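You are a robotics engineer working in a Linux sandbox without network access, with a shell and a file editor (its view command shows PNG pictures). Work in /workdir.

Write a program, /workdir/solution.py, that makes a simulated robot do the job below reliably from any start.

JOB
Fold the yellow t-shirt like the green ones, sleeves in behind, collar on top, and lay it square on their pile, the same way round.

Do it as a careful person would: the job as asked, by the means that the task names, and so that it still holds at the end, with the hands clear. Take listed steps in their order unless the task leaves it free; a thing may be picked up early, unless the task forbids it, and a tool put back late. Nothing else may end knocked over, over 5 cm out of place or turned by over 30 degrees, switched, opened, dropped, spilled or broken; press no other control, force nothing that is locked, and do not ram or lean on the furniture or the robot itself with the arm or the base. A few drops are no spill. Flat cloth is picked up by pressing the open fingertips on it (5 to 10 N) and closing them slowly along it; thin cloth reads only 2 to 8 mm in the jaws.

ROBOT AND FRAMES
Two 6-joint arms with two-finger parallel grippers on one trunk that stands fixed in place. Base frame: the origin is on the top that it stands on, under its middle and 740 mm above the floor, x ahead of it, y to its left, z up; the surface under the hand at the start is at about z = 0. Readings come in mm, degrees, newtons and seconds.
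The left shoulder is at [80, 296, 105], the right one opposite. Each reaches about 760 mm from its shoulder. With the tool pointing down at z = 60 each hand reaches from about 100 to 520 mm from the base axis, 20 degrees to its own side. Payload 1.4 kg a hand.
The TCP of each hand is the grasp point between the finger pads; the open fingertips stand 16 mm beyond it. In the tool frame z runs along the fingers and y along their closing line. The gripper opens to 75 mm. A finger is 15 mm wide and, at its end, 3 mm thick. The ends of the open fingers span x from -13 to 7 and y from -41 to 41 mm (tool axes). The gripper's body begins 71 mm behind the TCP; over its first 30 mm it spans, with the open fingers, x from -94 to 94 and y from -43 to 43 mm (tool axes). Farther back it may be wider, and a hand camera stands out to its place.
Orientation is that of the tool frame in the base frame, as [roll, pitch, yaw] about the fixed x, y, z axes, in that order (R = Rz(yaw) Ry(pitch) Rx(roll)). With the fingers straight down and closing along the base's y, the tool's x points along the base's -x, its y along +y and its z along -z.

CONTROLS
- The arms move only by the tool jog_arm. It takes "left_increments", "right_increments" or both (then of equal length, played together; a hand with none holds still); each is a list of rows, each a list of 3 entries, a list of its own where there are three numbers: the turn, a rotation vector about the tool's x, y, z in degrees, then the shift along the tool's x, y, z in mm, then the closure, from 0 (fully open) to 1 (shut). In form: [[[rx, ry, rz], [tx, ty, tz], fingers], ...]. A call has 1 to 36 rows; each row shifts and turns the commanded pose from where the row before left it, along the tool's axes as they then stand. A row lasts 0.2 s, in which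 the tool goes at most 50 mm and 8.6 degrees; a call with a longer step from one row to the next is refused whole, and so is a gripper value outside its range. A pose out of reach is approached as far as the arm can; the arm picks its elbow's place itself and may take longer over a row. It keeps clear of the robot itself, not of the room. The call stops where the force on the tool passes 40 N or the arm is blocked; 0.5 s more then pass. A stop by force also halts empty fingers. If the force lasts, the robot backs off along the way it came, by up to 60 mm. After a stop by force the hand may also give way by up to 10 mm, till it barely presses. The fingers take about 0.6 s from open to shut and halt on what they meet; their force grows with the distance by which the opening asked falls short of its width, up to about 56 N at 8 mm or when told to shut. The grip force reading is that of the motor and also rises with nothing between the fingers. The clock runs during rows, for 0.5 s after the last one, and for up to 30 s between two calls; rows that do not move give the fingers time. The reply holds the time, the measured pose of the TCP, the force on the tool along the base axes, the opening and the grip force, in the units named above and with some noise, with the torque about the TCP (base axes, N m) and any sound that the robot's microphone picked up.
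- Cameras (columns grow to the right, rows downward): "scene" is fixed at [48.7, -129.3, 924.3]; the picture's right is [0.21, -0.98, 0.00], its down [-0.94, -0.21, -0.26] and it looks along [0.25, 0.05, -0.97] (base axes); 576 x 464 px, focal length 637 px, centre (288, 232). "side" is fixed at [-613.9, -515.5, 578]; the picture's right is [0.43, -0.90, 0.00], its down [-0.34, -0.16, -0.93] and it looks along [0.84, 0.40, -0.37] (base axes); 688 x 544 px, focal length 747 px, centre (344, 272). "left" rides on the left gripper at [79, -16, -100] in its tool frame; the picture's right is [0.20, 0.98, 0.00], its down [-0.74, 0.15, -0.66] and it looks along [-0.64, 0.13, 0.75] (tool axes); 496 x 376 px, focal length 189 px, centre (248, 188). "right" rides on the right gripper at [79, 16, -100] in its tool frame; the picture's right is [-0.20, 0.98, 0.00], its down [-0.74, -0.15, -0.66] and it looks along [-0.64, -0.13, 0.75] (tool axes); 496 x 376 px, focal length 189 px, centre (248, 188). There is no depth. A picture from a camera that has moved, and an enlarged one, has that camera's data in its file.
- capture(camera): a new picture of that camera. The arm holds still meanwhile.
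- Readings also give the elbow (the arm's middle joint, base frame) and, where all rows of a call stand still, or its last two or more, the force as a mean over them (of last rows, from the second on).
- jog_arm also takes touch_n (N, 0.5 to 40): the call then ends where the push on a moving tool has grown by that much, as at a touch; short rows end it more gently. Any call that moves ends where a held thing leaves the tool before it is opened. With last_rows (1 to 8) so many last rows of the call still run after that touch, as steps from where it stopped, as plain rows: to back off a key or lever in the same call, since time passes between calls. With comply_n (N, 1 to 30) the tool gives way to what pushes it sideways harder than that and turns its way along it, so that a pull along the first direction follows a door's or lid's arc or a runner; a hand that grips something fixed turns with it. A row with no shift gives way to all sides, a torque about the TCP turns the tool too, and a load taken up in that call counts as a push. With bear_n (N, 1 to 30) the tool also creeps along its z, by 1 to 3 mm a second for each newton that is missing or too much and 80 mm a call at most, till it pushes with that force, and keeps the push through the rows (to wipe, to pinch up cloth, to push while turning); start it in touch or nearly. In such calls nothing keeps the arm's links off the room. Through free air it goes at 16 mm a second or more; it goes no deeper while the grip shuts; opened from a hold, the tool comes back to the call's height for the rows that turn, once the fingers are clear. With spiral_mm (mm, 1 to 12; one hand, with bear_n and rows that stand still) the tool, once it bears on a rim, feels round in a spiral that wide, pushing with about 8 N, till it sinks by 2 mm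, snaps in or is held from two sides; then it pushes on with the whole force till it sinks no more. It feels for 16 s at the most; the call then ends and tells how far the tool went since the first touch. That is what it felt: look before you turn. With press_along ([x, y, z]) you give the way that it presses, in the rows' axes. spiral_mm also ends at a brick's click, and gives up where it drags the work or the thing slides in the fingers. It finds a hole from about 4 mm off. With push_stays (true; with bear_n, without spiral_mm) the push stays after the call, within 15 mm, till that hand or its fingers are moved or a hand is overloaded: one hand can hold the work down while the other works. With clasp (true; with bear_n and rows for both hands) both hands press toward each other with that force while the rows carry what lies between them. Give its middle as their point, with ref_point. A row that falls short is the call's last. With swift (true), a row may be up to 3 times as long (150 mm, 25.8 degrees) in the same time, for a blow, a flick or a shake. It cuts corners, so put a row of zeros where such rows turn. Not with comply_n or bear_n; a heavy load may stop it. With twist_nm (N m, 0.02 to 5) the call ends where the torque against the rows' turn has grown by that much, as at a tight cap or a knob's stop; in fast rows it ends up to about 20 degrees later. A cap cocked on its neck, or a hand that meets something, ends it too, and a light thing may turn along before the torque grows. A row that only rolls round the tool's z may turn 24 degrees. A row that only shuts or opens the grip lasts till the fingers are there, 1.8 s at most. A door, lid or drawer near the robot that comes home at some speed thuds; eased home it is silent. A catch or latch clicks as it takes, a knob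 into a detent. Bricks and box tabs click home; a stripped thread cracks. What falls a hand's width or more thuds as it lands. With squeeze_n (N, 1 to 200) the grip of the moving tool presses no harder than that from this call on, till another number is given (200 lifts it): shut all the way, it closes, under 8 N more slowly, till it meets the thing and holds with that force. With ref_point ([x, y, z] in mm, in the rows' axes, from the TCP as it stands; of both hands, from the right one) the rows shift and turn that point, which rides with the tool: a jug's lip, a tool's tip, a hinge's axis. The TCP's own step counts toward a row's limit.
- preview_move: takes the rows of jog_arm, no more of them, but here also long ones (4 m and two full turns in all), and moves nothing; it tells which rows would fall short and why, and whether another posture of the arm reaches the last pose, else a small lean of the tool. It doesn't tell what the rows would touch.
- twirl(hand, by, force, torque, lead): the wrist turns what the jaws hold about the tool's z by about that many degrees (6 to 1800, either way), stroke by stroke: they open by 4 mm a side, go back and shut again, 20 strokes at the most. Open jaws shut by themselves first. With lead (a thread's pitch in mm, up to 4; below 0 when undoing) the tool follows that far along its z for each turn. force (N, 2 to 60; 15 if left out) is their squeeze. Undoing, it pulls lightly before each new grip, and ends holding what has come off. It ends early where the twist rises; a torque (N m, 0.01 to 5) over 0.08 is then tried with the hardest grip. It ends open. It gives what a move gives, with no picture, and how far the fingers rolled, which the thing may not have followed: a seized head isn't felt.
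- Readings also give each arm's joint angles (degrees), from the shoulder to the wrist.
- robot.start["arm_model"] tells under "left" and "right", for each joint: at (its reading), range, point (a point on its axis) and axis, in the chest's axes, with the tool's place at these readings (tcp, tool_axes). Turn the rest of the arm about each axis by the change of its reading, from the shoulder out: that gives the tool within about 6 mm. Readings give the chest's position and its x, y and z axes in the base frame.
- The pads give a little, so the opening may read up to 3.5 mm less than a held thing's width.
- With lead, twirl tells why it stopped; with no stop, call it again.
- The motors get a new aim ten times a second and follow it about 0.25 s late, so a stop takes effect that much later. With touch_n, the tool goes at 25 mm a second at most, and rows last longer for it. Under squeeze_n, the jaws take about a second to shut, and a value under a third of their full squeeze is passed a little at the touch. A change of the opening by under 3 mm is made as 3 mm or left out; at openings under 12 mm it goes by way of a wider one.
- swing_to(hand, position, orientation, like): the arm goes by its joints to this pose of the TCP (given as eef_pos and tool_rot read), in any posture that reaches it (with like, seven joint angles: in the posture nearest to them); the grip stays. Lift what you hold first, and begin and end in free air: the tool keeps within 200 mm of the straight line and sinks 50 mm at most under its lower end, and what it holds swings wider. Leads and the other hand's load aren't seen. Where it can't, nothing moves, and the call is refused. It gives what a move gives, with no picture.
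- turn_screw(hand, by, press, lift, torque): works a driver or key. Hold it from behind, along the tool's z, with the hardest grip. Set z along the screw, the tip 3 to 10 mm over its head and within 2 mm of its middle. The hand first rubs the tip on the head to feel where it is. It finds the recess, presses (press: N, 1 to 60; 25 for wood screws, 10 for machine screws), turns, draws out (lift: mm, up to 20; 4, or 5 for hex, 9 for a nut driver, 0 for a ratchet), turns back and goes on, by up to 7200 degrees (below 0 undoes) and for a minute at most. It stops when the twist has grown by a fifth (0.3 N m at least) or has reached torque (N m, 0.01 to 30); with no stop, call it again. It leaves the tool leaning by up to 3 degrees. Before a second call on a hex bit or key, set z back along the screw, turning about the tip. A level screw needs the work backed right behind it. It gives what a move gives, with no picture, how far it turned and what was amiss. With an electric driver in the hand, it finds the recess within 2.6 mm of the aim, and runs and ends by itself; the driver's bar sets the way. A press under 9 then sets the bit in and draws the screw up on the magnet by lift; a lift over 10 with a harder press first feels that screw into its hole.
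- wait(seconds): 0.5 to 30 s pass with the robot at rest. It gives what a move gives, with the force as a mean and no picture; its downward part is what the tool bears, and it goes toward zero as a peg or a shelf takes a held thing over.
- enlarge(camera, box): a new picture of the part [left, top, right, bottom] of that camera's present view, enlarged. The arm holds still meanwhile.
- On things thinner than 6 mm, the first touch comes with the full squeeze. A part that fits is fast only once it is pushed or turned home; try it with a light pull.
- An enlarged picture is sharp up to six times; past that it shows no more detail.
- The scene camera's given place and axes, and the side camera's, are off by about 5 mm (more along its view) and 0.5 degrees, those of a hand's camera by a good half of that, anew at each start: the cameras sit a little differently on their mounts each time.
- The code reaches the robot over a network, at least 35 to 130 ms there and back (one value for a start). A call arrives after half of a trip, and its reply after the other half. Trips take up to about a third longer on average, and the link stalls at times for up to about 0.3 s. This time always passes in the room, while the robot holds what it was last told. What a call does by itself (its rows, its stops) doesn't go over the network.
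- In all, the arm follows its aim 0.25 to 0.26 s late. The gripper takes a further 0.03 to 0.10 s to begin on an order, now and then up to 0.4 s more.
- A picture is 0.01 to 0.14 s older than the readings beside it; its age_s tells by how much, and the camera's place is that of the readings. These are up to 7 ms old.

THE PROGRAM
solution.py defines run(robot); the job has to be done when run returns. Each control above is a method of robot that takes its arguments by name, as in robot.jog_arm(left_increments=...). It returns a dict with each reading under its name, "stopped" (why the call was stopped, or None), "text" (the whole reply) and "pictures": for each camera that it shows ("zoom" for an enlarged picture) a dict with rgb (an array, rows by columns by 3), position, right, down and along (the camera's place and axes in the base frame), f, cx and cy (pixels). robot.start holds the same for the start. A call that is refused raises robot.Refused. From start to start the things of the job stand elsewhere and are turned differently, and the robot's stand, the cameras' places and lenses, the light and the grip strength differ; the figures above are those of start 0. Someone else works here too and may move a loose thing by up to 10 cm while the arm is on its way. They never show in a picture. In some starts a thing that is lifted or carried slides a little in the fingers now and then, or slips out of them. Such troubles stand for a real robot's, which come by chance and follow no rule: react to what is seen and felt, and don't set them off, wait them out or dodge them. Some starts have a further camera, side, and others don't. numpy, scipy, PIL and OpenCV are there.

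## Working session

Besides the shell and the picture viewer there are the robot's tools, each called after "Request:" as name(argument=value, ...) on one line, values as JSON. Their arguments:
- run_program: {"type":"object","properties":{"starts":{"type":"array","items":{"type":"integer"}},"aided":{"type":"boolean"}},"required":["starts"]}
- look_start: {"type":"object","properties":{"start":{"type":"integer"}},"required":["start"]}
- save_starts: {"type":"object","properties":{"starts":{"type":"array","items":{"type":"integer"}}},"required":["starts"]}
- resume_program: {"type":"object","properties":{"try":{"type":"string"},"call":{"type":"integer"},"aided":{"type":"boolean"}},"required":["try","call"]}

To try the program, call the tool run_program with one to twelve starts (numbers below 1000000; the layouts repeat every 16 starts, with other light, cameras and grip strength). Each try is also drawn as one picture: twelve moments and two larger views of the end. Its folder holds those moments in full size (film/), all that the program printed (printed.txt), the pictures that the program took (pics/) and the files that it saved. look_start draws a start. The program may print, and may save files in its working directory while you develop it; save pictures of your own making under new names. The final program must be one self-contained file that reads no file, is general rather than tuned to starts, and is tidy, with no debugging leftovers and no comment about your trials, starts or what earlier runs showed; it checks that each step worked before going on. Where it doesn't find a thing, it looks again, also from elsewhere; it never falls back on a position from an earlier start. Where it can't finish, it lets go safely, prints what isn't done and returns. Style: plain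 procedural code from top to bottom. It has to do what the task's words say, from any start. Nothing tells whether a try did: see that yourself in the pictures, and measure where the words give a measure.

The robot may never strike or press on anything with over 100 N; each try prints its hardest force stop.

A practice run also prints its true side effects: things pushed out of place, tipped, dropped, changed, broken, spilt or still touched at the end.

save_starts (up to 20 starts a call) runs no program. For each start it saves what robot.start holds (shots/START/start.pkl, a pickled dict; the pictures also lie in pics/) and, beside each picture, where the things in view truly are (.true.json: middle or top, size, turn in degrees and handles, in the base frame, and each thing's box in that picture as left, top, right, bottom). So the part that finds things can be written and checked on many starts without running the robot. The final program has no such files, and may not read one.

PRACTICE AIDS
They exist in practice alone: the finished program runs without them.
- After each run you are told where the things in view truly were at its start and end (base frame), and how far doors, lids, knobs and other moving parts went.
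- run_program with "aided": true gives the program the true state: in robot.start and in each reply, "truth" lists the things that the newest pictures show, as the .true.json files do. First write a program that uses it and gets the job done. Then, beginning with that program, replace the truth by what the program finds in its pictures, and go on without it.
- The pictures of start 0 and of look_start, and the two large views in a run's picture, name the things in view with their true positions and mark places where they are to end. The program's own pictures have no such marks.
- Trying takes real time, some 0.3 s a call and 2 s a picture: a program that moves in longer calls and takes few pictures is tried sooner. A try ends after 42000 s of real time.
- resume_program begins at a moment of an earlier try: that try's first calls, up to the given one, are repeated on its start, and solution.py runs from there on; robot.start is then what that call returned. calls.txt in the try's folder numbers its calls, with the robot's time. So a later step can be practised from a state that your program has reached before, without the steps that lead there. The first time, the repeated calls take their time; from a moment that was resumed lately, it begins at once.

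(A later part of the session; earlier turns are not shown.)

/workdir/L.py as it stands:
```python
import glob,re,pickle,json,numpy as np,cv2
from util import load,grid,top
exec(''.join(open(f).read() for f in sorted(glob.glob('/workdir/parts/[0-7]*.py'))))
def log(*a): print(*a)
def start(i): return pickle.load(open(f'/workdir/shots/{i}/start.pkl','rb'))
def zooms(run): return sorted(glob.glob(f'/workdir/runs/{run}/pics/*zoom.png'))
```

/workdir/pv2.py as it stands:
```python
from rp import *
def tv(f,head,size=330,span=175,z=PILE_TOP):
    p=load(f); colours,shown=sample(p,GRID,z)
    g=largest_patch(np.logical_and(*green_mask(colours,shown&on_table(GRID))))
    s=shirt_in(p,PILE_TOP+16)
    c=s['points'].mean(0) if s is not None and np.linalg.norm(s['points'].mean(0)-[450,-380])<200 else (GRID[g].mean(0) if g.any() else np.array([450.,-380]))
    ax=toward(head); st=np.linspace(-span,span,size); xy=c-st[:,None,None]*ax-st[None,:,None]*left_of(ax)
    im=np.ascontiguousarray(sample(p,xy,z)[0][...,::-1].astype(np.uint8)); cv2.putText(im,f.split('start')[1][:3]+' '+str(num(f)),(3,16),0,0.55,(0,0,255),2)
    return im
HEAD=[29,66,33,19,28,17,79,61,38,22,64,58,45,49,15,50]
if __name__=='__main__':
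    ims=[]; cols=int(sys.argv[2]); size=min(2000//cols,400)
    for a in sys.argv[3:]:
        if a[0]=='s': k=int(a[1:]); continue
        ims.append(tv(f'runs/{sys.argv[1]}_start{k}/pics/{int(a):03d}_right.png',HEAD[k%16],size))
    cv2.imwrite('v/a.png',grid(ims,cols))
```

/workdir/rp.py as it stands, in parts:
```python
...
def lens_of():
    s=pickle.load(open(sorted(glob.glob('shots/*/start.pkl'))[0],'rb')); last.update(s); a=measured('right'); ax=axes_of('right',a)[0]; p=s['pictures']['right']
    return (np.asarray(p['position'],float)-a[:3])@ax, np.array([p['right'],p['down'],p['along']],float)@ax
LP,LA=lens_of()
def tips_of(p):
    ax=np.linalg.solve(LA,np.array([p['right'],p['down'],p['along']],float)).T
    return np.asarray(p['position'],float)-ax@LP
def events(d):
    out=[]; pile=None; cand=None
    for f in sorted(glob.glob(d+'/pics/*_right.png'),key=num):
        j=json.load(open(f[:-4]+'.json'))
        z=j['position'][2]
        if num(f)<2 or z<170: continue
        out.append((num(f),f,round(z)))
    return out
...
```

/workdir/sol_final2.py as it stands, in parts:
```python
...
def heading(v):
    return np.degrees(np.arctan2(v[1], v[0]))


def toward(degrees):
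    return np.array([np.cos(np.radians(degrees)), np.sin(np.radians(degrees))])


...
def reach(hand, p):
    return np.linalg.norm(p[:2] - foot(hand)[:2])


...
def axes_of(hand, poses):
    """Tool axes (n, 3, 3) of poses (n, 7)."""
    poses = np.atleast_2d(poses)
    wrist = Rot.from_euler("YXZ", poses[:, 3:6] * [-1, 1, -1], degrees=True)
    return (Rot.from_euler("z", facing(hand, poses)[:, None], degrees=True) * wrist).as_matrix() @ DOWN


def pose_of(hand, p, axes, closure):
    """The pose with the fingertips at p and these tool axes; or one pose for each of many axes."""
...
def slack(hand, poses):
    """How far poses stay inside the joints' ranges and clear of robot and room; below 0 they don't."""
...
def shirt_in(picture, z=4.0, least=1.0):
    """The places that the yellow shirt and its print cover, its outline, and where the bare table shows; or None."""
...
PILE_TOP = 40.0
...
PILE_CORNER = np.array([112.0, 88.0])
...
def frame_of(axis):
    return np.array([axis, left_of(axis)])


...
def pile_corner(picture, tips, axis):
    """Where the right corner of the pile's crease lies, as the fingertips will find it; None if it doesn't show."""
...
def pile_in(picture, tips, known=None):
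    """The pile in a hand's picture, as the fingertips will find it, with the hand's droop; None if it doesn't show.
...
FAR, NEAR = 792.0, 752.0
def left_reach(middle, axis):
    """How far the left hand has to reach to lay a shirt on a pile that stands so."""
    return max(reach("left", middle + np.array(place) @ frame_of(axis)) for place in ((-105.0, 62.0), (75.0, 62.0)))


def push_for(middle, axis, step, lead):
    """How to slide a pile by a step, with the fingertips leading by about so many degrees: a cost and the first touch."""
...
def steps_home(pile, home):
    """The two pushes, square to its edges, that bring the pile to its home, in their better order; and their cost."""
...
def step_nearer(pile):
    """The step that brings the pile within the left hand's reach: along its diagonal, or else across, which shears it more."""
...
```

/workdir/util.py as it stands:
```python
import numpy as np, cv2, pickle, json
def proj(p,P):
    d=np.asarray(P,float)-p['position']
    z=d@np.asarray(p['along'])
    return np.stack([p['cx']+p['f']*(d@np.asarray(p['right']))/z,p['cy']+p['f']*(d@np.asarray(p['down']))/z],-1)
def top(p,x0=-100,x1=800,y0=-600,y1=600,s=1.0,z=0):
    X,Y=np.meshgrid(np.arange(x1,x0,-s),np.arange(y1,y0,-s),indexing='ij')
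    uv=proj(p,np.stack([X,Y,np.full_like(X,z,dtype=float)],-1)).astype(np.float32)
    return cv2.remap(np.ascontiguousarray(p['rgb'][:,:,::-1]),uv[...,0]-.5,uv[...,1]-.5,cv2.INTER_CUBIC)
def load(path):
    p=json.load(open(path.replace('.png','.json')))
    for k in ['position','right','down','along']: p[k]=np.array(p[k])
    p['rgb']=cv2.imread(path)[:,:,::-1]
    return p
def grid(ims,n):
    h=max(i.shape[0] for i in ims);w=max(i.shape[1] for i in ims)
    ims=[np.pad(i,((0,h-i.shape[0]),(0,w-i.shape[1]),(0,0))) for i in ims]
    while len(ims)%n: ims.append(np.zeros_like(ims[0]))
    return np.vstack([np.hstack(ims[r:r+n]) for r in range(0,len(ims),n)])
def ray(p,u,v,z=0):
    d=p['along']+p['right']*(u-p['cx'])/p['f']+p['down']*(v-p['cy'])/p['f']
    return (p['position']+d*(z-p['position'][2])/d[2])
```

View /workdir/v/b.png

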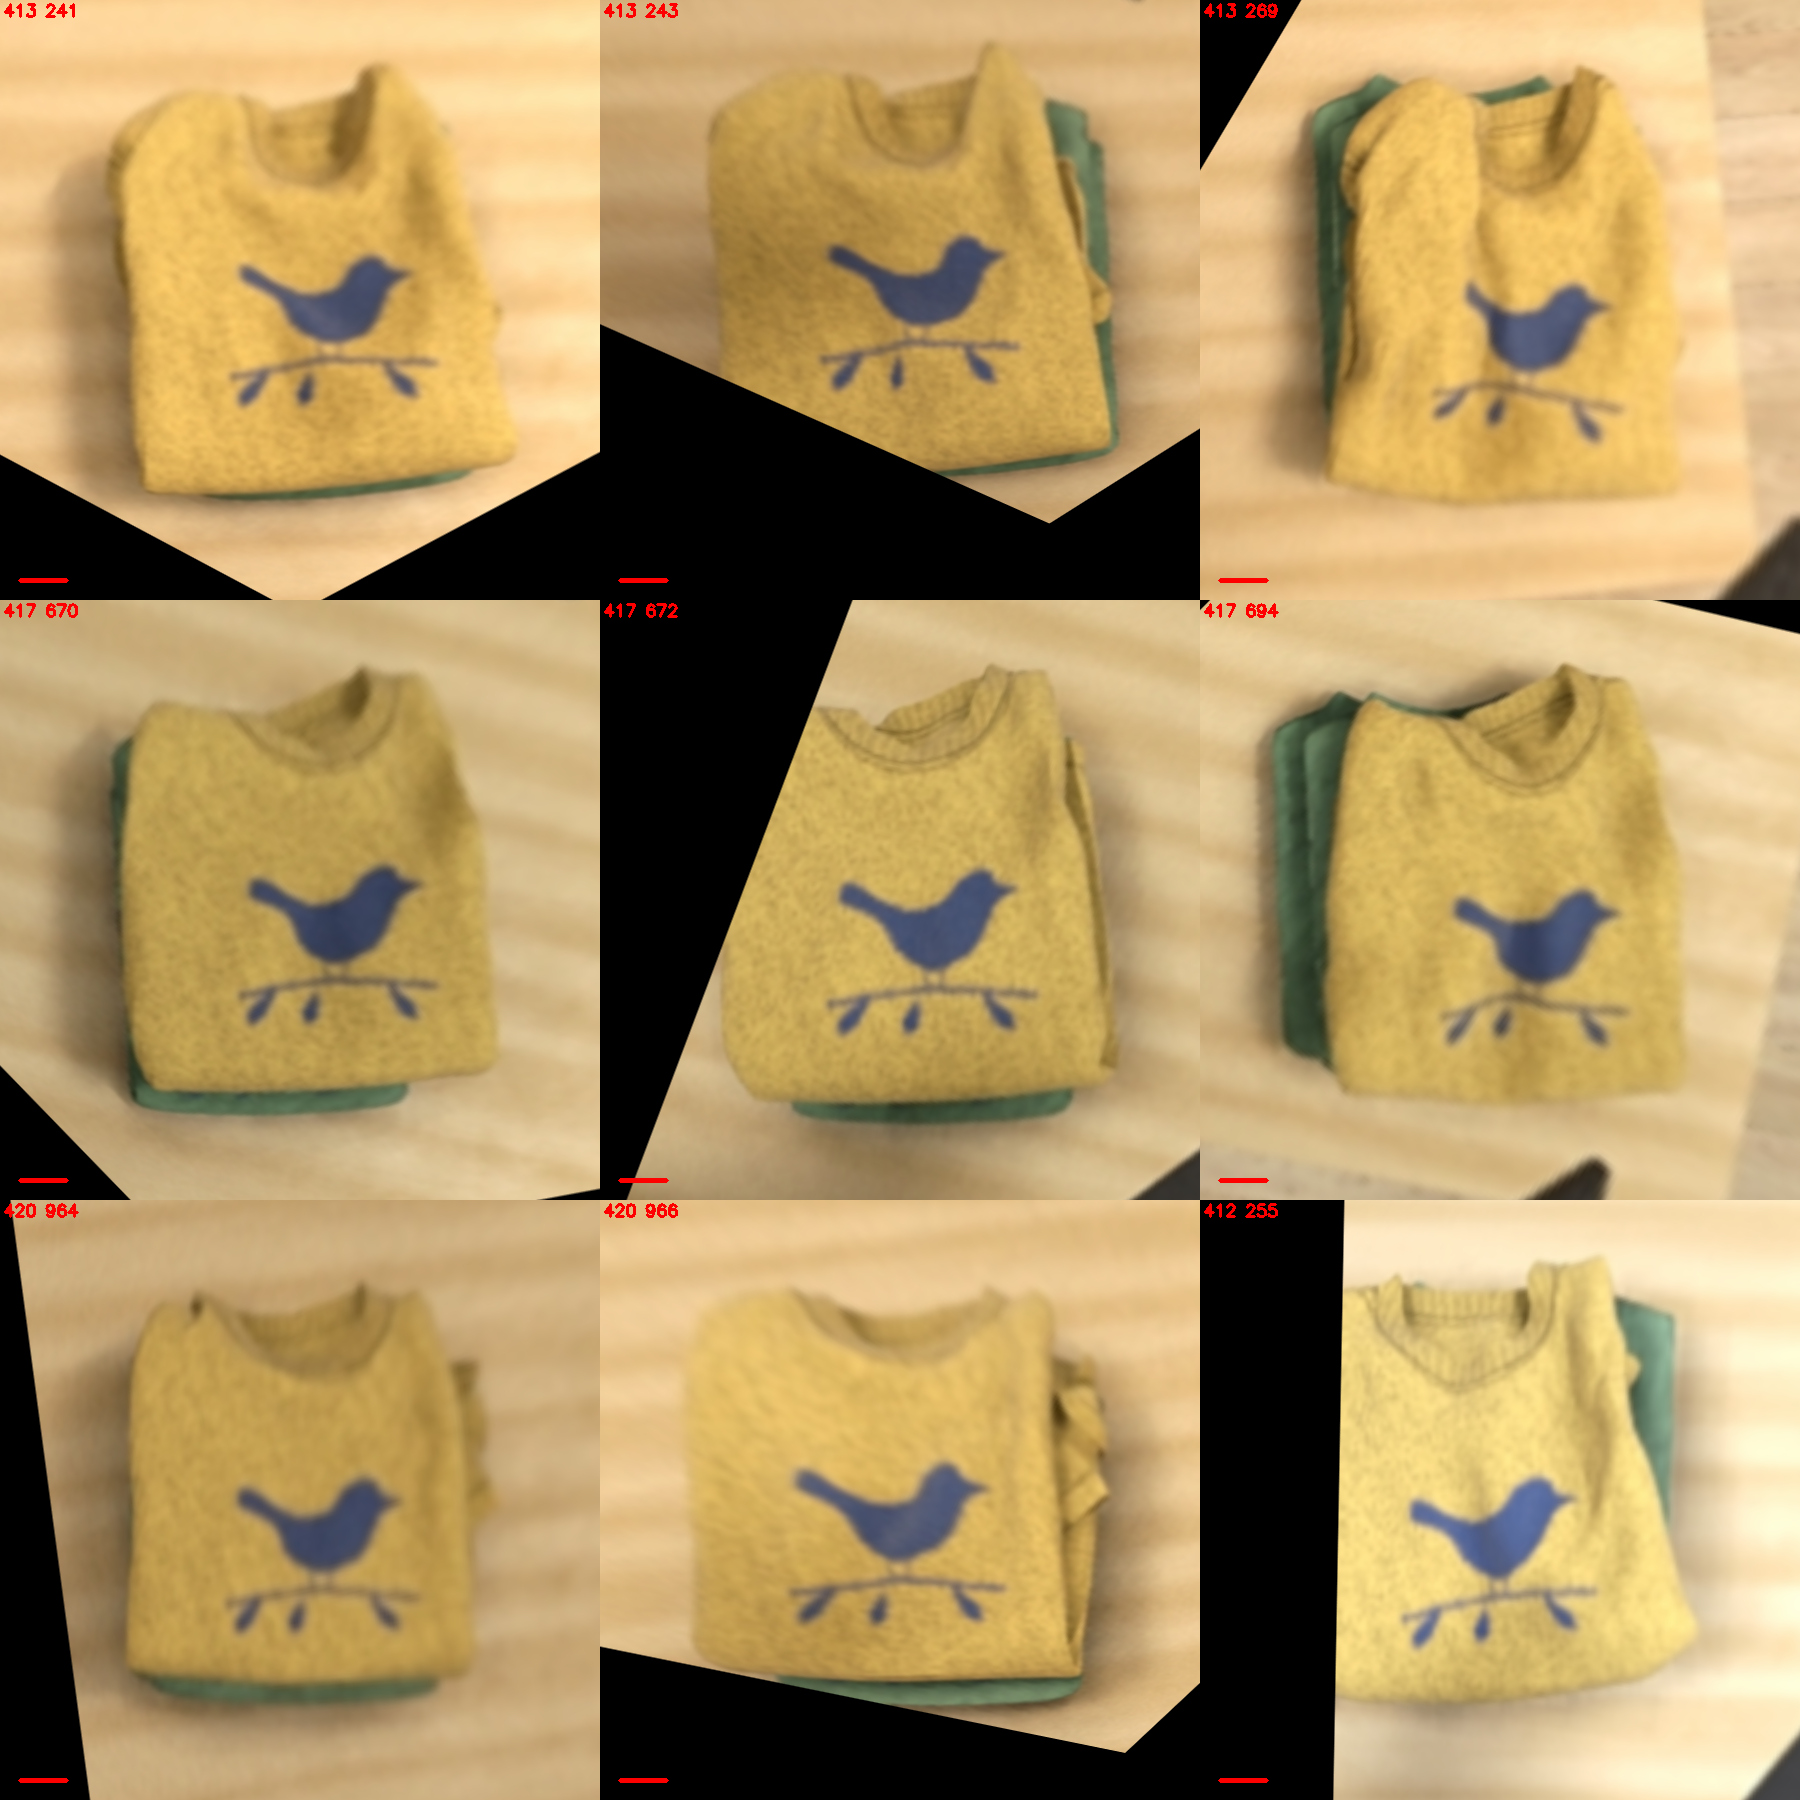

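View /workdir/v/att060.png

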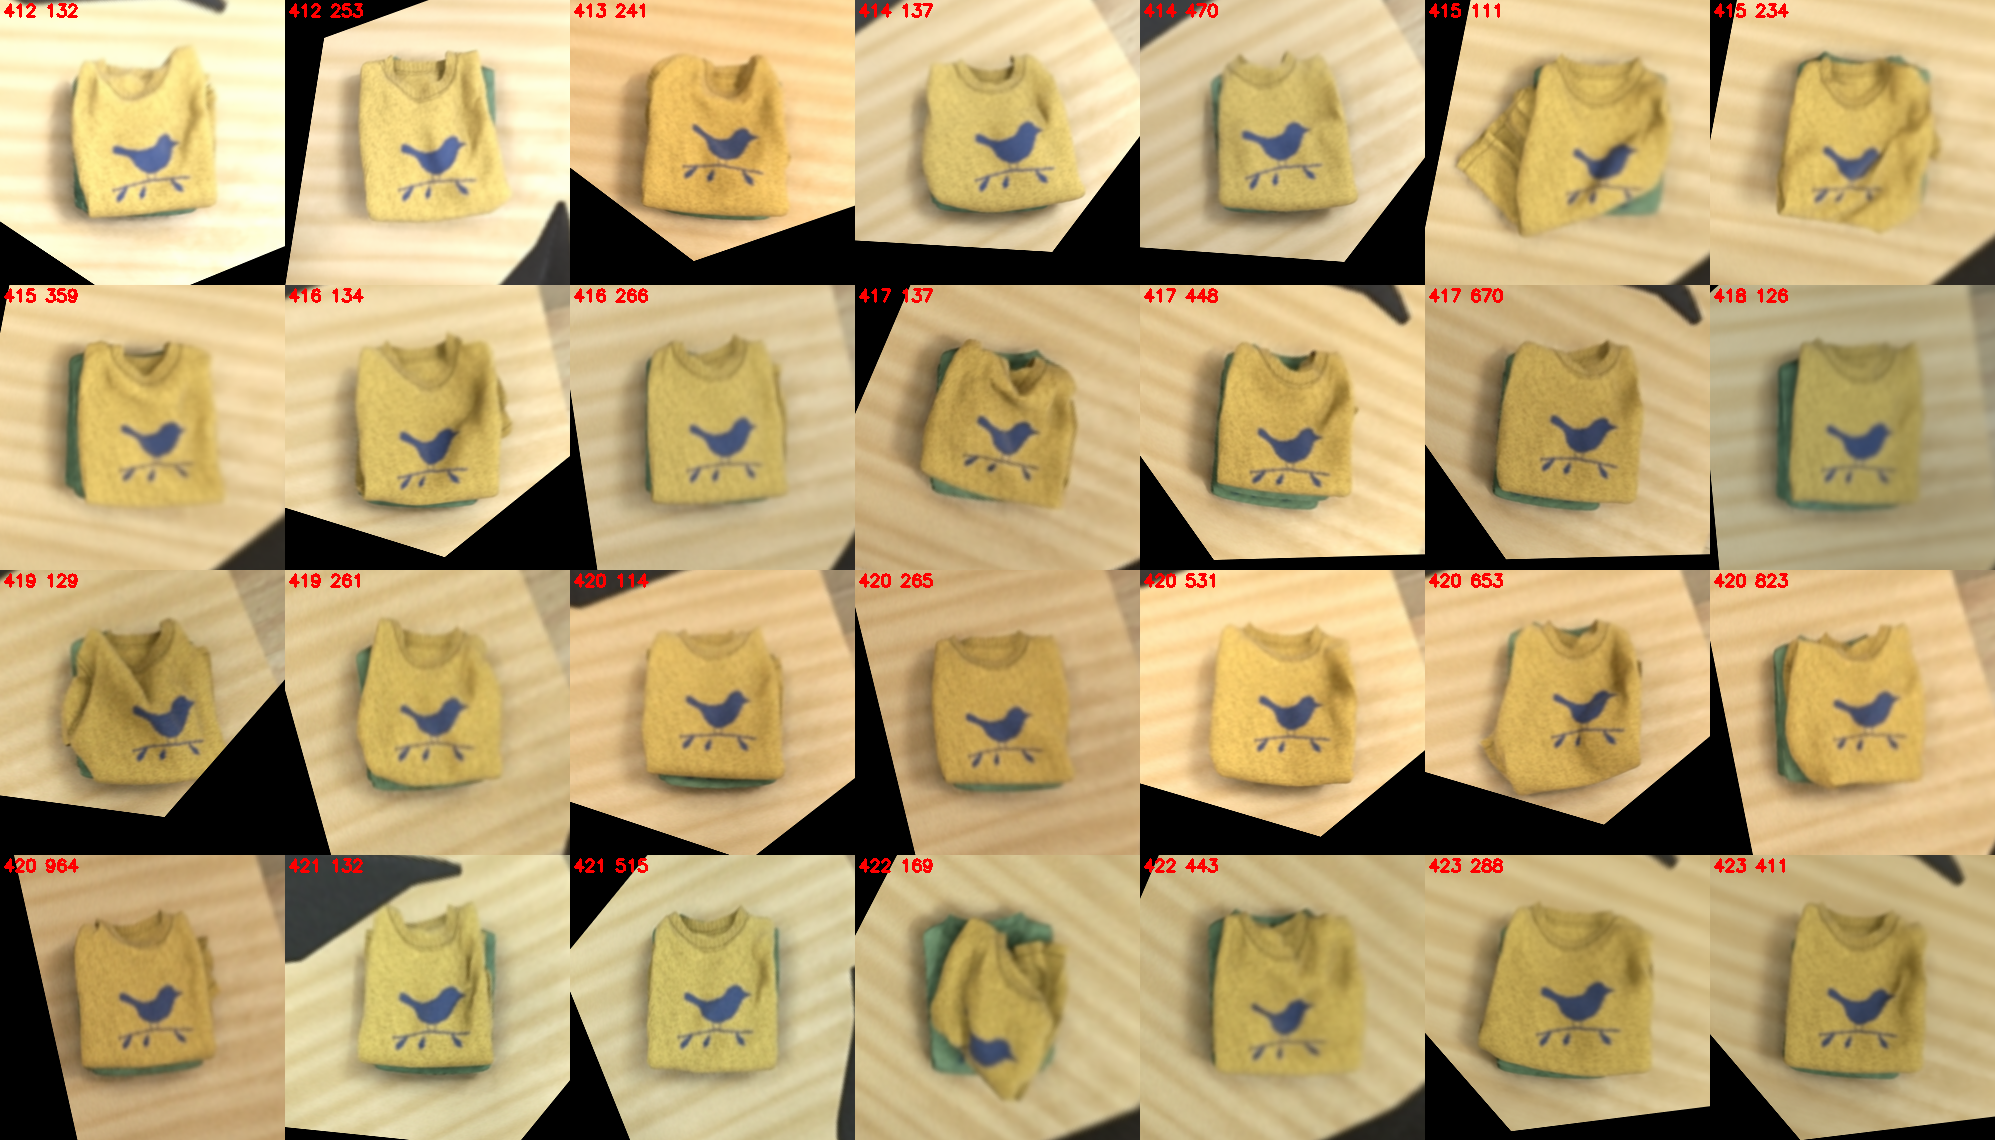

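```bash
cd /workdir; cat rp.py; python - <<'E'
import L; L.log=lambda *a:None
from pv2 import *
import re
d='runs/060_start422'
fs=sorted(glob.glob(d+'/pics/*_right.png'),key=lambda f:int(f.split('/')[-1].split('_')[0]))
ims=[]
for f in fs:
    p=load(f)
    if p['position'][2]>380:
        s=shirt_in(p,PILE_TOP+16)
        if s is not None and np.linalg.norm(s['points'].mean(0)-[470,-330])<190:
            im=tv(f,79,330,190); cv2.putText(im,f.split('/')[-1][:4],(230,320),0,0.7,(255,0,0),2); ims.append(im)
print(len(ims)); cv2.imwrite('v/a.png',grid(ims,6))
E
grep -n -i "stop\|lost\|slip\|left the" runs/060_start4{14,20,22,23}/calls.txt | cut -c1-220 | head -40; head -c 600 runs/060_start422/calls.txt
```

```text
# offline replay of the on-pile looks of a batch without logs
from L import *
import sys,os
def num(f): return int(f.split('/')[-1].split('_')[0])
def lens_of():
    s=pickle.load(open(sorted(glob.glob('shots/*/start.pkl'))[0],'rb')); last.update(s); a=measured('right'); ax=axes_of('right',a)[0]; p=s['pictures']['right']
    return (np.asarray(p['position'],float)-a[:3])@ax, np.array([p['right'],p['down'],p['along']],float)@ax
LP,LA=lens_of()
def tips_of(p):
    ax=np.linalg.solve(LA,np.array([p['right'],p['down'],p['along']],float)).T
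    return np.asarray(p['position'],float)-ax@LP
def events(d):
    out=[]; pile=None; cand=None
    for f in sorted(glob.glob(d+'/pics/*_right.png'),key=num):
        j=json.load(open(f[:-4]+'.json'))
        z=j['position'][2]
        if num(f)<2 or z<170: continue
        out.append((num(f),f,round(z)))
    return out
if __name__=='__main__':
    for k in sys.argv[2:]:
        print(k,[(n,z) for n,f,z in events(f'runs/{sys.argv[1]}_start{k}')])
9
1 2.6 s jog_arm
2 2.6 s capture
3 5.3 s jog_arm
4 7.0 s jog_arm
5 9.2 s jog_arm
6 10.1 s jog_arm
7 15.7 s jog_arm
8 15.7 s capture
9 18.5 s jog_arm
10 19.6 s jog_arm
11 21.8 s jog_arm
12 25.9 s jog_arm
13 28.3 s jog_arm
14 29.6 s jog_arm
15 32.6 s jog_arm
16 32.7 s capture
17 36.7 s jog_arm
18 37.9 s jog_arm
19 40.0 s jog_arm
20 43.7 s jog_arm
21 46.9 s jog_arm
22 48.2 s jog_arm
23 51.8 s jog_arm
24 51.9 s capture
25 55.5 s jog_arm
26 57.2 s jog_arm
27 57.2 s capture
28 57.3 s capture
29 59.5 s jog_arm
30 59.5 s capture
31 61.7 s jog_arm
32 64.3 s jog_arm
33 64.4 s capture
34 65.9 s jog_arm
35
```

View /workdir/v/a.png

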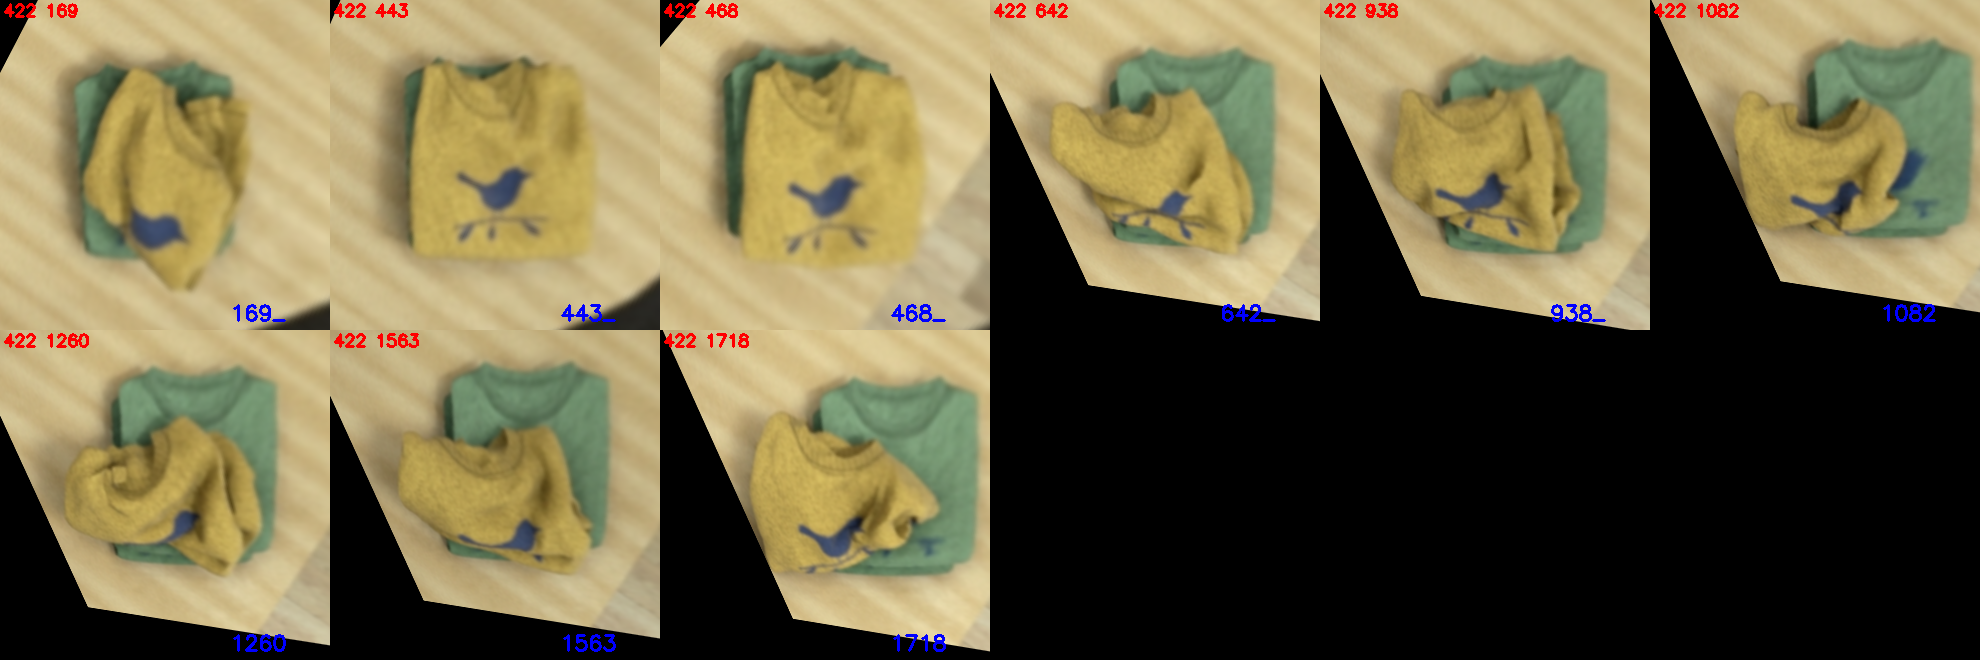

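View /workdir/runs/060_start422/film.png

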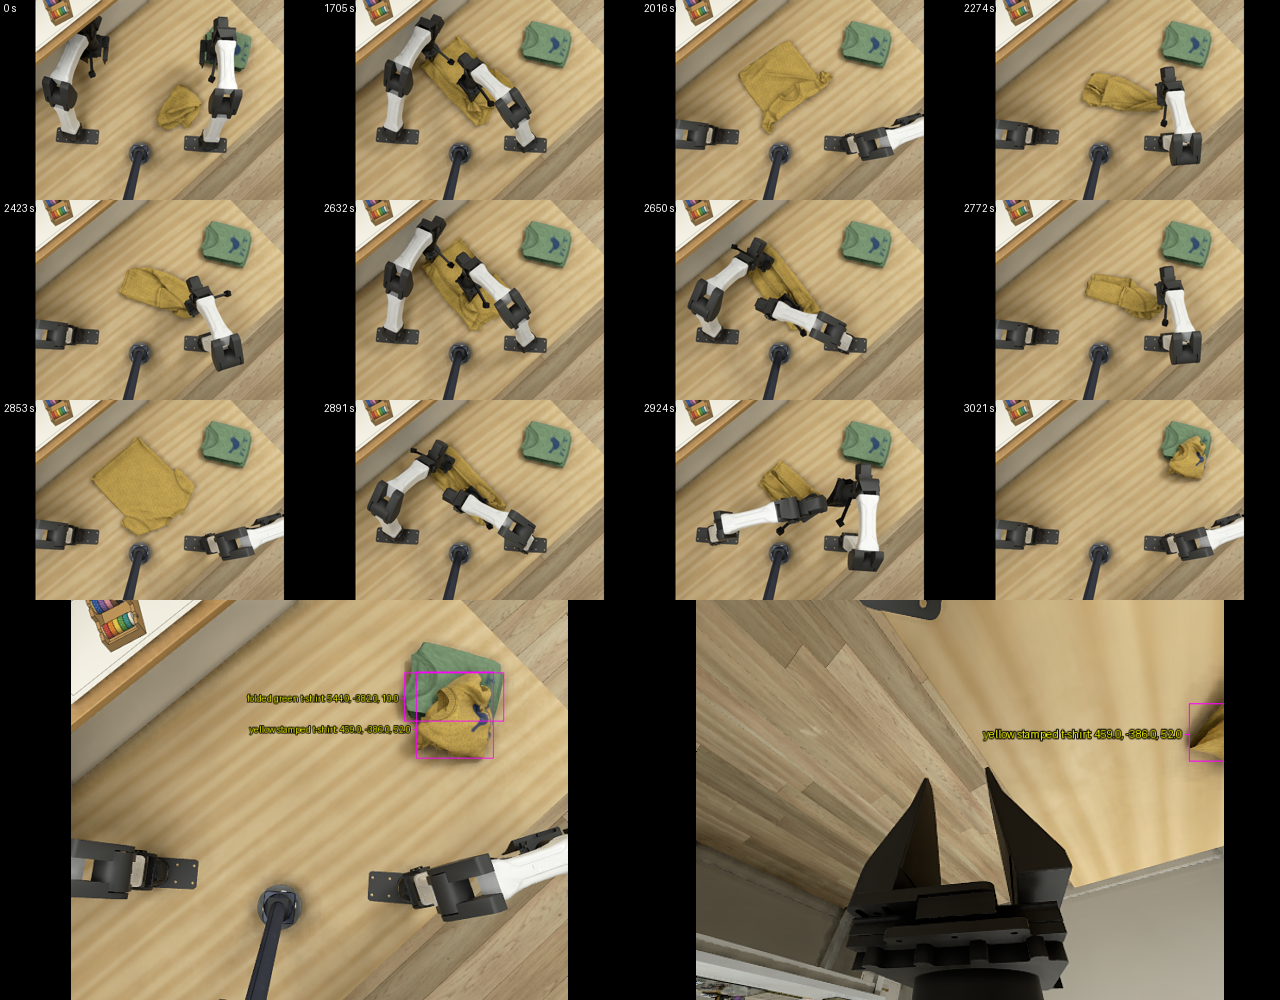

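```bash
cd /workdir; python - <<'E'
import L; L.log=lambda *a:None
from pv2 import *
np.set_printoptions(suppress=True,linewidth=200,precision=1)
d='runs/060_start422'
ev=events(d)
ims=[]
for n,f,z in ev:
    p=load(f); t=tips_of(p)
    line=f'{n} z{z} tips {t.round()}'
    if z>280:
        pile=pile_in(p,t)
        if pile: line+=f" pile {pile['middle'].round()} head {heading(pile['axis']):.0f} droop {pile['droop'].round(1)} sure {pile['sure']} reach {left_reach(pile['middle'],pile['axis']):.0f}"
    else:
        c=pile_corner(p,t,toward(77)); line+=f" corner-> {None if c is None else (c+PILE_CORNER@frame_of(toward(77))).round()}"
    if n<1100: print(line)
    if 560<n<645:
        im=cv2.imread(f); cv2.putText(im,str(n),(3,20),0,0.7,(0,0,255),2); ims.append(im)
cv2.imwrite('v/a.png',grid(ims,4))
E
sed -n 560,630p runs/060_start422/calls.txt | tr '\n' ';'
```

```text
117 z434 tips [ 419. -367.  335.] pile [ 538. -363.] head 80 droop [2.3 0.8 5.2] sure True reach 853
120 z538 tips [ 496. -323.  449.] pile [ 514. -404.] head 81 droop [-2.6  3.5  4. ] sure True reach 883
141 z531 tips [ 465. -250.  442.] pile [ 520. -279.] head 81 droop [ 1.  -1.3 -6.6] sure True reach 774
143 z176 tips [ 551. -342.   98.] corner-> [ 512. -297.]
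169 z538 tips [ 456. -244.  446.]
410 z529 tips [ 462. -264.  438.] pile [ 522. -290.] head 82 droop [-0.7 -1.1 -8.6] sure True reach 787
412 z175 tips [ 555. -356.   97.] corner-> [ 515. -298.]
423 z541 tips [ 417. -302.  444.] pile [ 510. -269.] head 81 droop [ -1.1  -1.7 -10.9] sure True reach 761
425 z183 tips [ 543. -332.  101.] corner-> [ 500. -263.]
443 z543 tips [ 408. -299.  443.]
468 z534 tips [ 492. -326.  444.]
604 z538 tips [ 464. -412.  438.] pile [ 566. -382.] head 79 droop [  0.4  -1.  -10. ] sure True reach 883
610 z426 tips [ 546. -376.  327.] pile [ 573. -390.] head 80 droop [-2.8 -2.  -6.9] sure True reach 895
616 z422 tips [ 542. -375.  323.] pile [ 571. -391.] head 80 droop [-2.9 -1.8 -6.6] sure True reach 895
622 z428 tips [ 544. -378.  329.] pile [ 588. -395.] head 80 droop [ -3.5  -5.4 -17.1] sure True reach 906
642 z436 tips [ 528. -372.  338.]
899 z435 tips [ 524. -377.  337.] pile [ 575. -391.] head 80 droop [-2.4 -2.3 -9.3] sure True reach 897
905 z426 tips [ 542. -378.  327.] pile [ 575. -389.] head 80 droop [-2.6 -2.6 -8.3] sure True reach 895
911 z424 tips [ 550. -379.  325.] pile [ 573. -403.] head 80 droop [-4.9 -1.9 -7.6] sure True reach 907
917 z426 tips [ 541. -377.  327.] pile [ 571. -390.] head 80 droop [-2.8 -1.6 -6.1] sure True reach 894
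938 z438 tips [ 526. -375.  341.]
1030 z433 tips [ 524. -372.  335.] pile [ 574. -392.] head 80 droop [-2.8 -2.2 -8.9] sure True reach 898
1036 z430 tips [ 539. -379.  331.] pile [ 571. -403.] head 80 droop [-4.8 -1.7 -7.2] sure True reach 906
1042 z425 tips [ 548. -376.  326.] pile [ 572. -390.] head 80 droop [-2.9 -1.9 -6.1] sure True reach 895
1048 z426 tips [ 545. -379.  327.] pile [ 571. -404.] head 80 droop [-5.1 -1.4 -7.2] sure True reach 907
1082 z436 tips [ 523. -375.  338.] pile [ 588. -368.] head -2 droop [ -11.7  -28.8 -108.9] sure False reach 858
560 988.3 s capture;561 990.4 s jog_arm;562 993.1 s jog_arm;563 993.1 s capture;564 996.4 s jog_arm;565 997.3 s jog_arm;566 998.7 s jog_arm;567 1002.1 s jog_arm;568 1002.1 s capture;569 1006.2 s jog_arm;570 1006.3 s capture;571 1009.0 s jog_arm;572 1009.1 s capture;573 1011.7 s jog_arm;574 1012.4 s swing_to;575 1014.9 s jog_arm;576 1015.0 s capture;577 1017.8 s jog_arm;578 1017.8 s capture;579 1020.4 s jog_arm;580 1021.1 s swing_to;581 1023.6 s jog_arm;582 1023.7 s capture;583 1026.4 s jog_arm;584 1026.4 s capture;585 1029.1 s jog_arm;586 1029.8 s swing_to;587 1032.3 s jog_arm;588 1032.4 s capture;589 1035.1 s jog_arm;590 1035.1 s capture;591 1038.5 s jog_arm;592 1038.5 s capture;593 1041.8 s jog_arm;594 1042.9 s jog_arm;595 1043.0 s capture;596 1043.0 s capture;597 1045.2 s jog_arm;598 1045.3 s capture;599 1047.4 s jog_arm;600 1051.4 s jog_arm;601 1055.0 s jog_arm;602 1055.8 s swing_to;603 1056.6 s swing_to;604 1058.1 s jog_arm;605 1059.5 s jog_arm;606 1063.9 s jog_arm;607 1067.8 s jog_arm;608 1067.9 s capture;609 1070.4 s jog_arm;610 1071.6 s jog_arm;611 1073.7 s jog_arm;612 1076.3 s jog_arm;613 1081.8 s jog_arm;614 1081.9 s capture;615 1083.5 s jog_arm;616 1084.4 s jog_arm;617 1087.1 s jog_arm;618 1088.8 s jog_arm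;619 1090.9 s jog_arm;620 1096.9 s jog_arm;621 1097.0 s capture;622 1098.5 s jog_arm;623 1099.5 s jog_arm;624 1101.8 s jog_arm;625 1102.9 s jog_arm;626 1105.1 s jog_arm;627 1106.4 s jog_arm;628 1107.4 s jog_arm;629 1108.3 s jog_arm;630 1109.5 s jog_arm;
```

View /workdir/v/a.png

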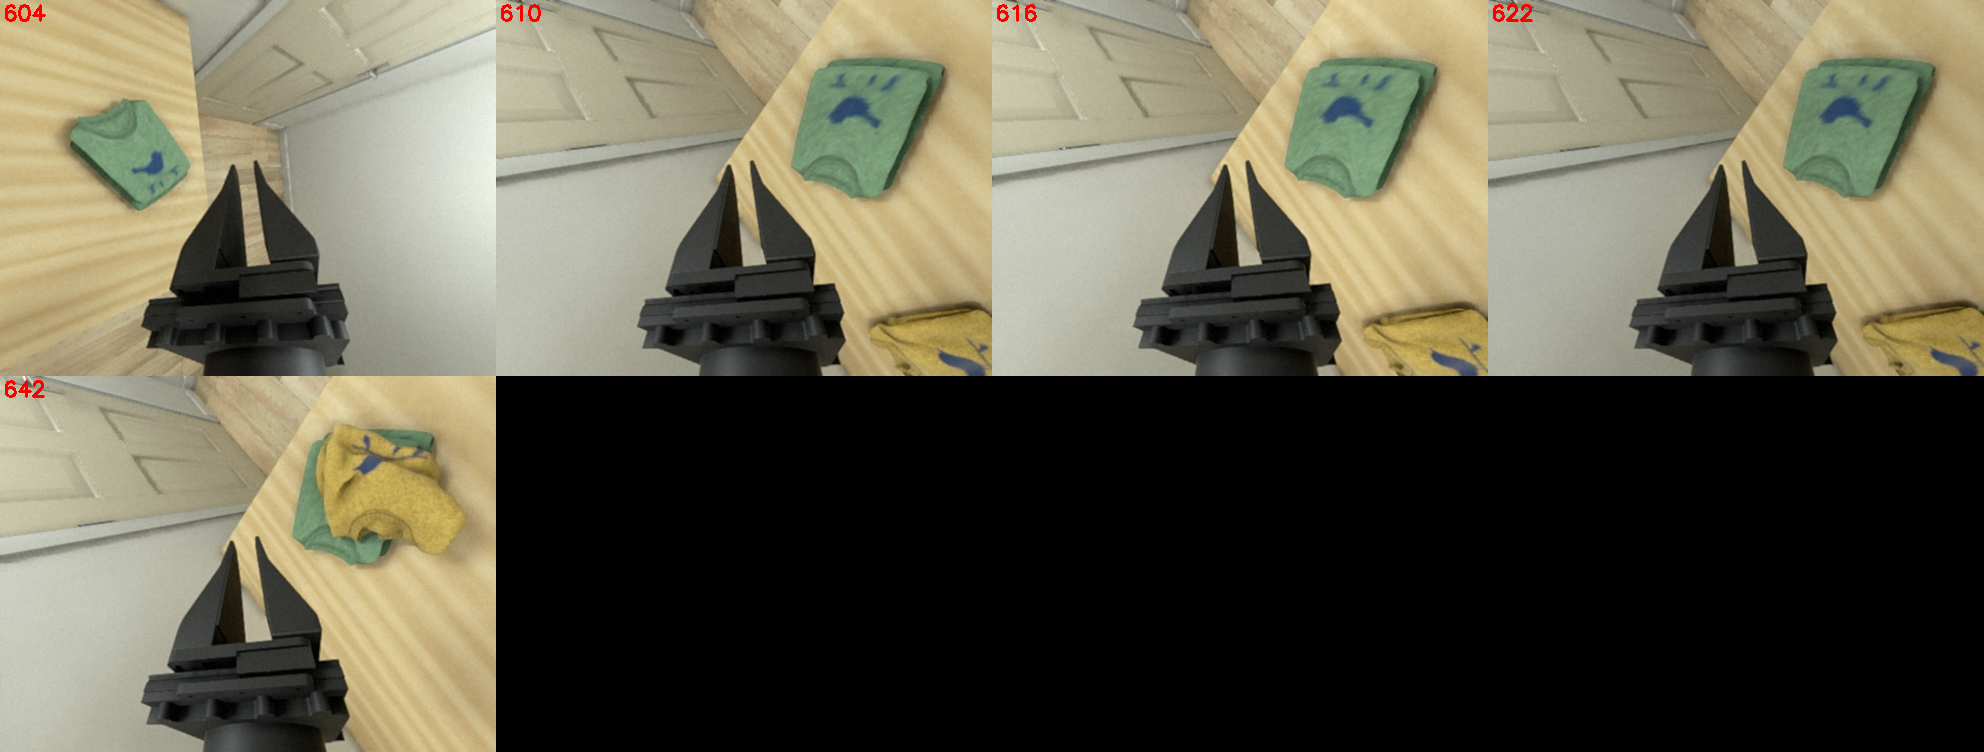

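```bash
cd /workdir; python - <<'E'
import L; L.log=lambda *a:None
from pv2 import *
np.set_printoptions(suppress=True,linewidth=200,precision=1)
for m in ((514,-404),(525,-378),(546,-395),(566,-382),(572,-390),(575,-403)):
    pile={'middle':np.array(m,float),'axis':toward(80)}
    print(m,'left reach',round(left_reach(pile['middle'],pile['axis'])),'chosen',step_nearer(pile).round())
    for deg in (0,18,36,54,72,90):
        way=toward(80+deg); step=way*next((k for k in np.arange(20.0,250.0,10.0) if left_reach(pile['middle']+k*way,pile['axis'])<NEAR),250.0)
        c,t=push_for(pile['middle'],pile['axis'],step,5.0)
        ax=axes_of('right',t)[0]; 
        sl=[slack('right',pose_of('right',np.array([*(t[:2]+a*way),z]),ax,t[6]))[0] for a,z in ((-32,40),(-32,130),(-32,0),(0,10),(np.linalg.norm(step),10))]
        print('   ',deg,'len',round(np.linalg.norm(step)),'cost',round(c),'home cost',round(steps_home({**pile,'middle':pile['middle']+step},pile['middle'])[0]),'touch',t.round(),'reach',round(reach('right',t)),'slack',np.round(sl))
E
ls runs/060_start422; sed -n 415,470p runs/060_start422/calls.txt | tr '\n' ';'
```

```text
(514, -404) left reach 880 chosen [-57. 117.]
    0 len 170 cost 16 home cost 112 touch [ 492. -526.   20.    6.    2. -108.    0.] reach 488 slack [  6. -23.   6.  10.  23.]
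    18 len 140 cost 67 home cost 49 touch [ 532. -533.   20.   17.  -16. -107.    0.] reach 526 slack [ 14. -12.  11.  17.  23.]
    36 len 130 cost 137 home cost 24 touch [ 572. -522.   20.   34.  -14.   40.    0.] reach 558 slack [29. -8.  9. 14. 14.]
    54 len 140 cost 586 home cost 16 touch [ 601. -494.   20.   38.   -9.  -18.    0.] reach 575 slack [ 12. -26.  -3.   9.   9.]
    72 len 170 cost 719 home cost 26 touch [ 609. -455.   20.   37.  -11.  -15.    0.] reach 571 slack [  7. -31.  -8.   9.   9.]
    90 len 250 cost 834 home cost 352 touch [ 615. -422.   20.   36.   -6.   -7.    0.] reach 569 slack [ -1. -41. -15.  11.  11.]
(525, -378) left reach 862 chosen [-48.  99.]
    0 len 150 cost 16 home cost 129 touch [ 503. -500.   20.    6.    1. -104.    0.] reach 487 slack [  9. -21.   9.  13.  20.]
    18 len 120 cost 71 home cost 52 touch [ 543. -507.   20.   16.   -2. -103.    0.] reach 525 slack [ 12. -20.  11.  16.  30.]
    36 len 110 cost 137 home cost 33 touch [ 583. -496.   20.   34.  -16.   42.    0.] reach 558 slack [ 29. -10.   9.  14.  14.]
    54 len 120 cost 699 home cost 19 touch [ 612. -468.   20.   38.  -10.  -16.    0.] reach 577 slack [  6. -32.  -9.   9.   9.]
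    72 len 150 cost 917 home cost 16 touch [ 620. -429.   20.   37.  -13.  -13.    0.] reach 575 slack [ -3. -41. -18.   9.   9.]
    90 len 220 cost 1027 home cost 294 touch [ 626. -396.   20.   35.    2.    2.    0.] reach 574 slack [-11. -52. -26.  13.  13.]
(546, -395) left reach 886 chosen [-61. 126.]
    0 len 180 cost 43 home cost 178 touch [ 524. -517.   20.   12.    3. -105.    0.] reach 513 slack [  8. -18.   8.  12.  21.]
    18 len 150 cost 128 home cost 92 touch [ 564. -524.   20.   23.  -20. -104.    0.] reach 551 slack [ 17. -10.   7.  17.  18.]
    36 len 140 cost 373 home cost 40 touch [ 604. -513.   20.   37.  -12.   44.    0.] reach 584 slack [ 21. -18.   5.  14.  14.]
    54 len 150 cost 1337 home cost 19 touch [ 633. -485.   20.   20.   -0.  172.    0.] reach 602 slack [-56. -61. -56. -58. -66.]
    72 len 180 cost 1311 home cost 21 touch [ 641. -446.   20.   20.   -4.  174.    0.] reach 599 slack [-61. -61. -61. -62. -64.]
    90 len 250 cost 1352 home cost 476 touch [ 647. -413.   20.   20.   -3.  178.    0.] reach 598 slack [-66. -66. -66. -66. -66.]
(566, -382) left reach 884 chosen [-61. 126.]
    0 len 190 cost 58 home cost 270 touch [ 544. -504.   20.   14.    8. -103.    0.] reach 526 slack [  8. -25.   8.  12.  16.]
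    18 len 150 cost 594 home cost 116 touch [ 584. -511.   20.   23.  -21. -102.    0.] reach 565 slack [  0. -35. -17.  -7.  12.]
    36 len 140 cost 488 home cost 60 touch [ 624. -500.   20.   28.   -7. -134.    0.] reach 598 slack [-18. -18. -18. -16.  -2.]
    54 len 140 cost 1327 home cost 29 touch [ 653. -472.   20.   25.    5.  176.    0.] reach 617 slack [-59. -59. -59. -61. -65.]
    72 len 170 cost 1324 home cost 14 touch [ 661. -433.   20.   25.   -4.  175.    0.] reach 616 slack [-62. -62. -62. -63. -63.]
    90 len 250 cost 1368 home cost 382 touch [ 667. -400.   20.   25.    2. -178.    0.] reach 616 slack [-66. -66. -66. -66. -66.]
(572, -390) left reach 894 chosen [-66. 135.]
    0 len 200 cost 83 home cost 407 touch [ 550. -512.   20.   16.    9. -103.    0.] reach 534 slack [  8. -17.   8.  11.  24.]
    18 len 160 cost 812 home cost 127 touch [ 590. -519.   20.   23.  -21. -103.    0.] reach 573 slack [-10. -45. -27. -17.   5.]
    36 len 150 cost 499 home cost 60 touch [ 630. -508.   20.   28.   -7. -135.    0.] reach 606 slack [-19. -24. -19. -16.  -2.]
    54 len 150 cost 1329 home cost 28 touch [ 659. -480.   20.   25.    6.  175.    0.] reach 625 slack [-59. -64. -59. -60. -65.]
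    72 len 180 cost 1314 home cost 13 touch [ 667. -441.   20.   25.   -1.  176.    0.] reach 623 slack [-62. -62. -62. -63. -64.]
    90 len 250 cost 1383 home cost 411 touch [ 673. -408.   20.   25.   -5.  177.    0.] reach 623 slack [-66. -66. -66. -66. -66.]
(575, -403) left reach 907 chosen [-70. 144.]
    0 len 220 cost 88 home cost 633 touch [ 553. -525.   20.   17.    4. -104.    0.] reach 542 slack [  9. -19.   9.  12.   8.]
    18 len 170 cost 983 home cost 119 touch [ 593. -532.   20.   23.  -20. -104.    0.] reach 581 slack [-18. -53. -35. -24.   4.]
    36 len 160 cost 532 home cost 60 touch [ 633. -521.   20.   30.  -12. -137.    0.] reach 614 slack [-20. -23. -20. -18.  -2.]
    54 len 170 cost 1344 home cost 24 touch [ 662. -493.   20.   29.    9.  176.    0.] reach 632 slack [-59. -59. -59. -60. -64.]
    72 len 200 cost 1344 home cost 73 touch [ 670. -454.   20.   30.    5.  178.    0.] reach 629 slack [-63. -63. -63. -63. -64.]
    90 len 250 cost 1370 home cost 462 touch [ 676. -421.   20.   30.   -5.  176.    0.] reach 628 slack [-64. -64. -64. -64. -64.]
calls.txt
film
film.png
pics
printed.txt
solution.py
415 744.2 s jog_arm;416 745.2 s jog_arm;417 745.9 s jog_arm;418 746.7 s jog_arm;419 747.4 s jog_arm;420 748.2 s jog_arm;421 748.9 s jog_arm;422 750.3 s jog_arm;423 752.5 s jog_arm;424 754.2 s jog_arm;425 755.0 s jog_arm;426 755.7 s jog_arm;427 756.5 s jog_arm;428 757.2 s jog_arm;429 758.0 s jog_arm;430 758.7 s jog_arm;431 759.5 s jog_arm;432 760.6 s jog_arm;433 763.2 s jog_arm;434 763.2 s capture;435 766.0 s jog_arm;436 767.1 s jog_arm;437 769.3 s jog_arm;438 771.9 s jog_arm;439 777.5 s jog_arm;440 777.5 s capture;441 779.0 s jog_arm;442 780.0 s jog_arm;443 782.7 s jog_arm;444 784.3 s jog_arm;445 786.5 s jog_arm;446 792.5 s jog_arm;447 792.5 s capture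;448 795.1 s jog_arm;449 796.3 s jog_arm;450 798.4 s jog_arm;451 802.5 s jog_arm;452 803.3 s jog_arm;453 805.7 s jog_arm;454 807.1 s jog_arm;455 810.0 s jog_arm;456 810.1 s capture;457 814.0 s jog_arm;458 815.2 s jog_arm;459 817.3 s jog_arm;460 818.7 s jog_arm;461 819.7 s jog_arm;462 820.7 s jog_arm;463 821.8 s jog_arm;464 824.0 s jog_arm;465 827.9 s jog_arm;466 828.8 s jog_arm;467 829.5 s jog_arm;468 832.1 s jog_arm;469 833.4 s jog_arm;470 836.4 s jog_arm;
```

```bash
cd /workdir; cmp solution.py runs/060_start422/solution.py && echo "same file as tested"; python - <<'E'
import L; L.log=lambda *a:None
from pv2 import *
ims=[]
for k,n,h in ((412,255,45),(414,472,17),(415,361,51),(416,268,29),(418,128,35),(419,263,25),(421,517,17),(423,414,43)):
    im=tv(f'runs/060_start{k}/pics/{n:03d}_right.png',h,450,170,PILE_TOP+10); cv2.line(im,(20,435),(20+int(25*450/340),435),(0,0,255),3); ims.append(im)
cv2.imwrite('v/a.png',grid(ims,4))
E
```

```text
same file as tested
```

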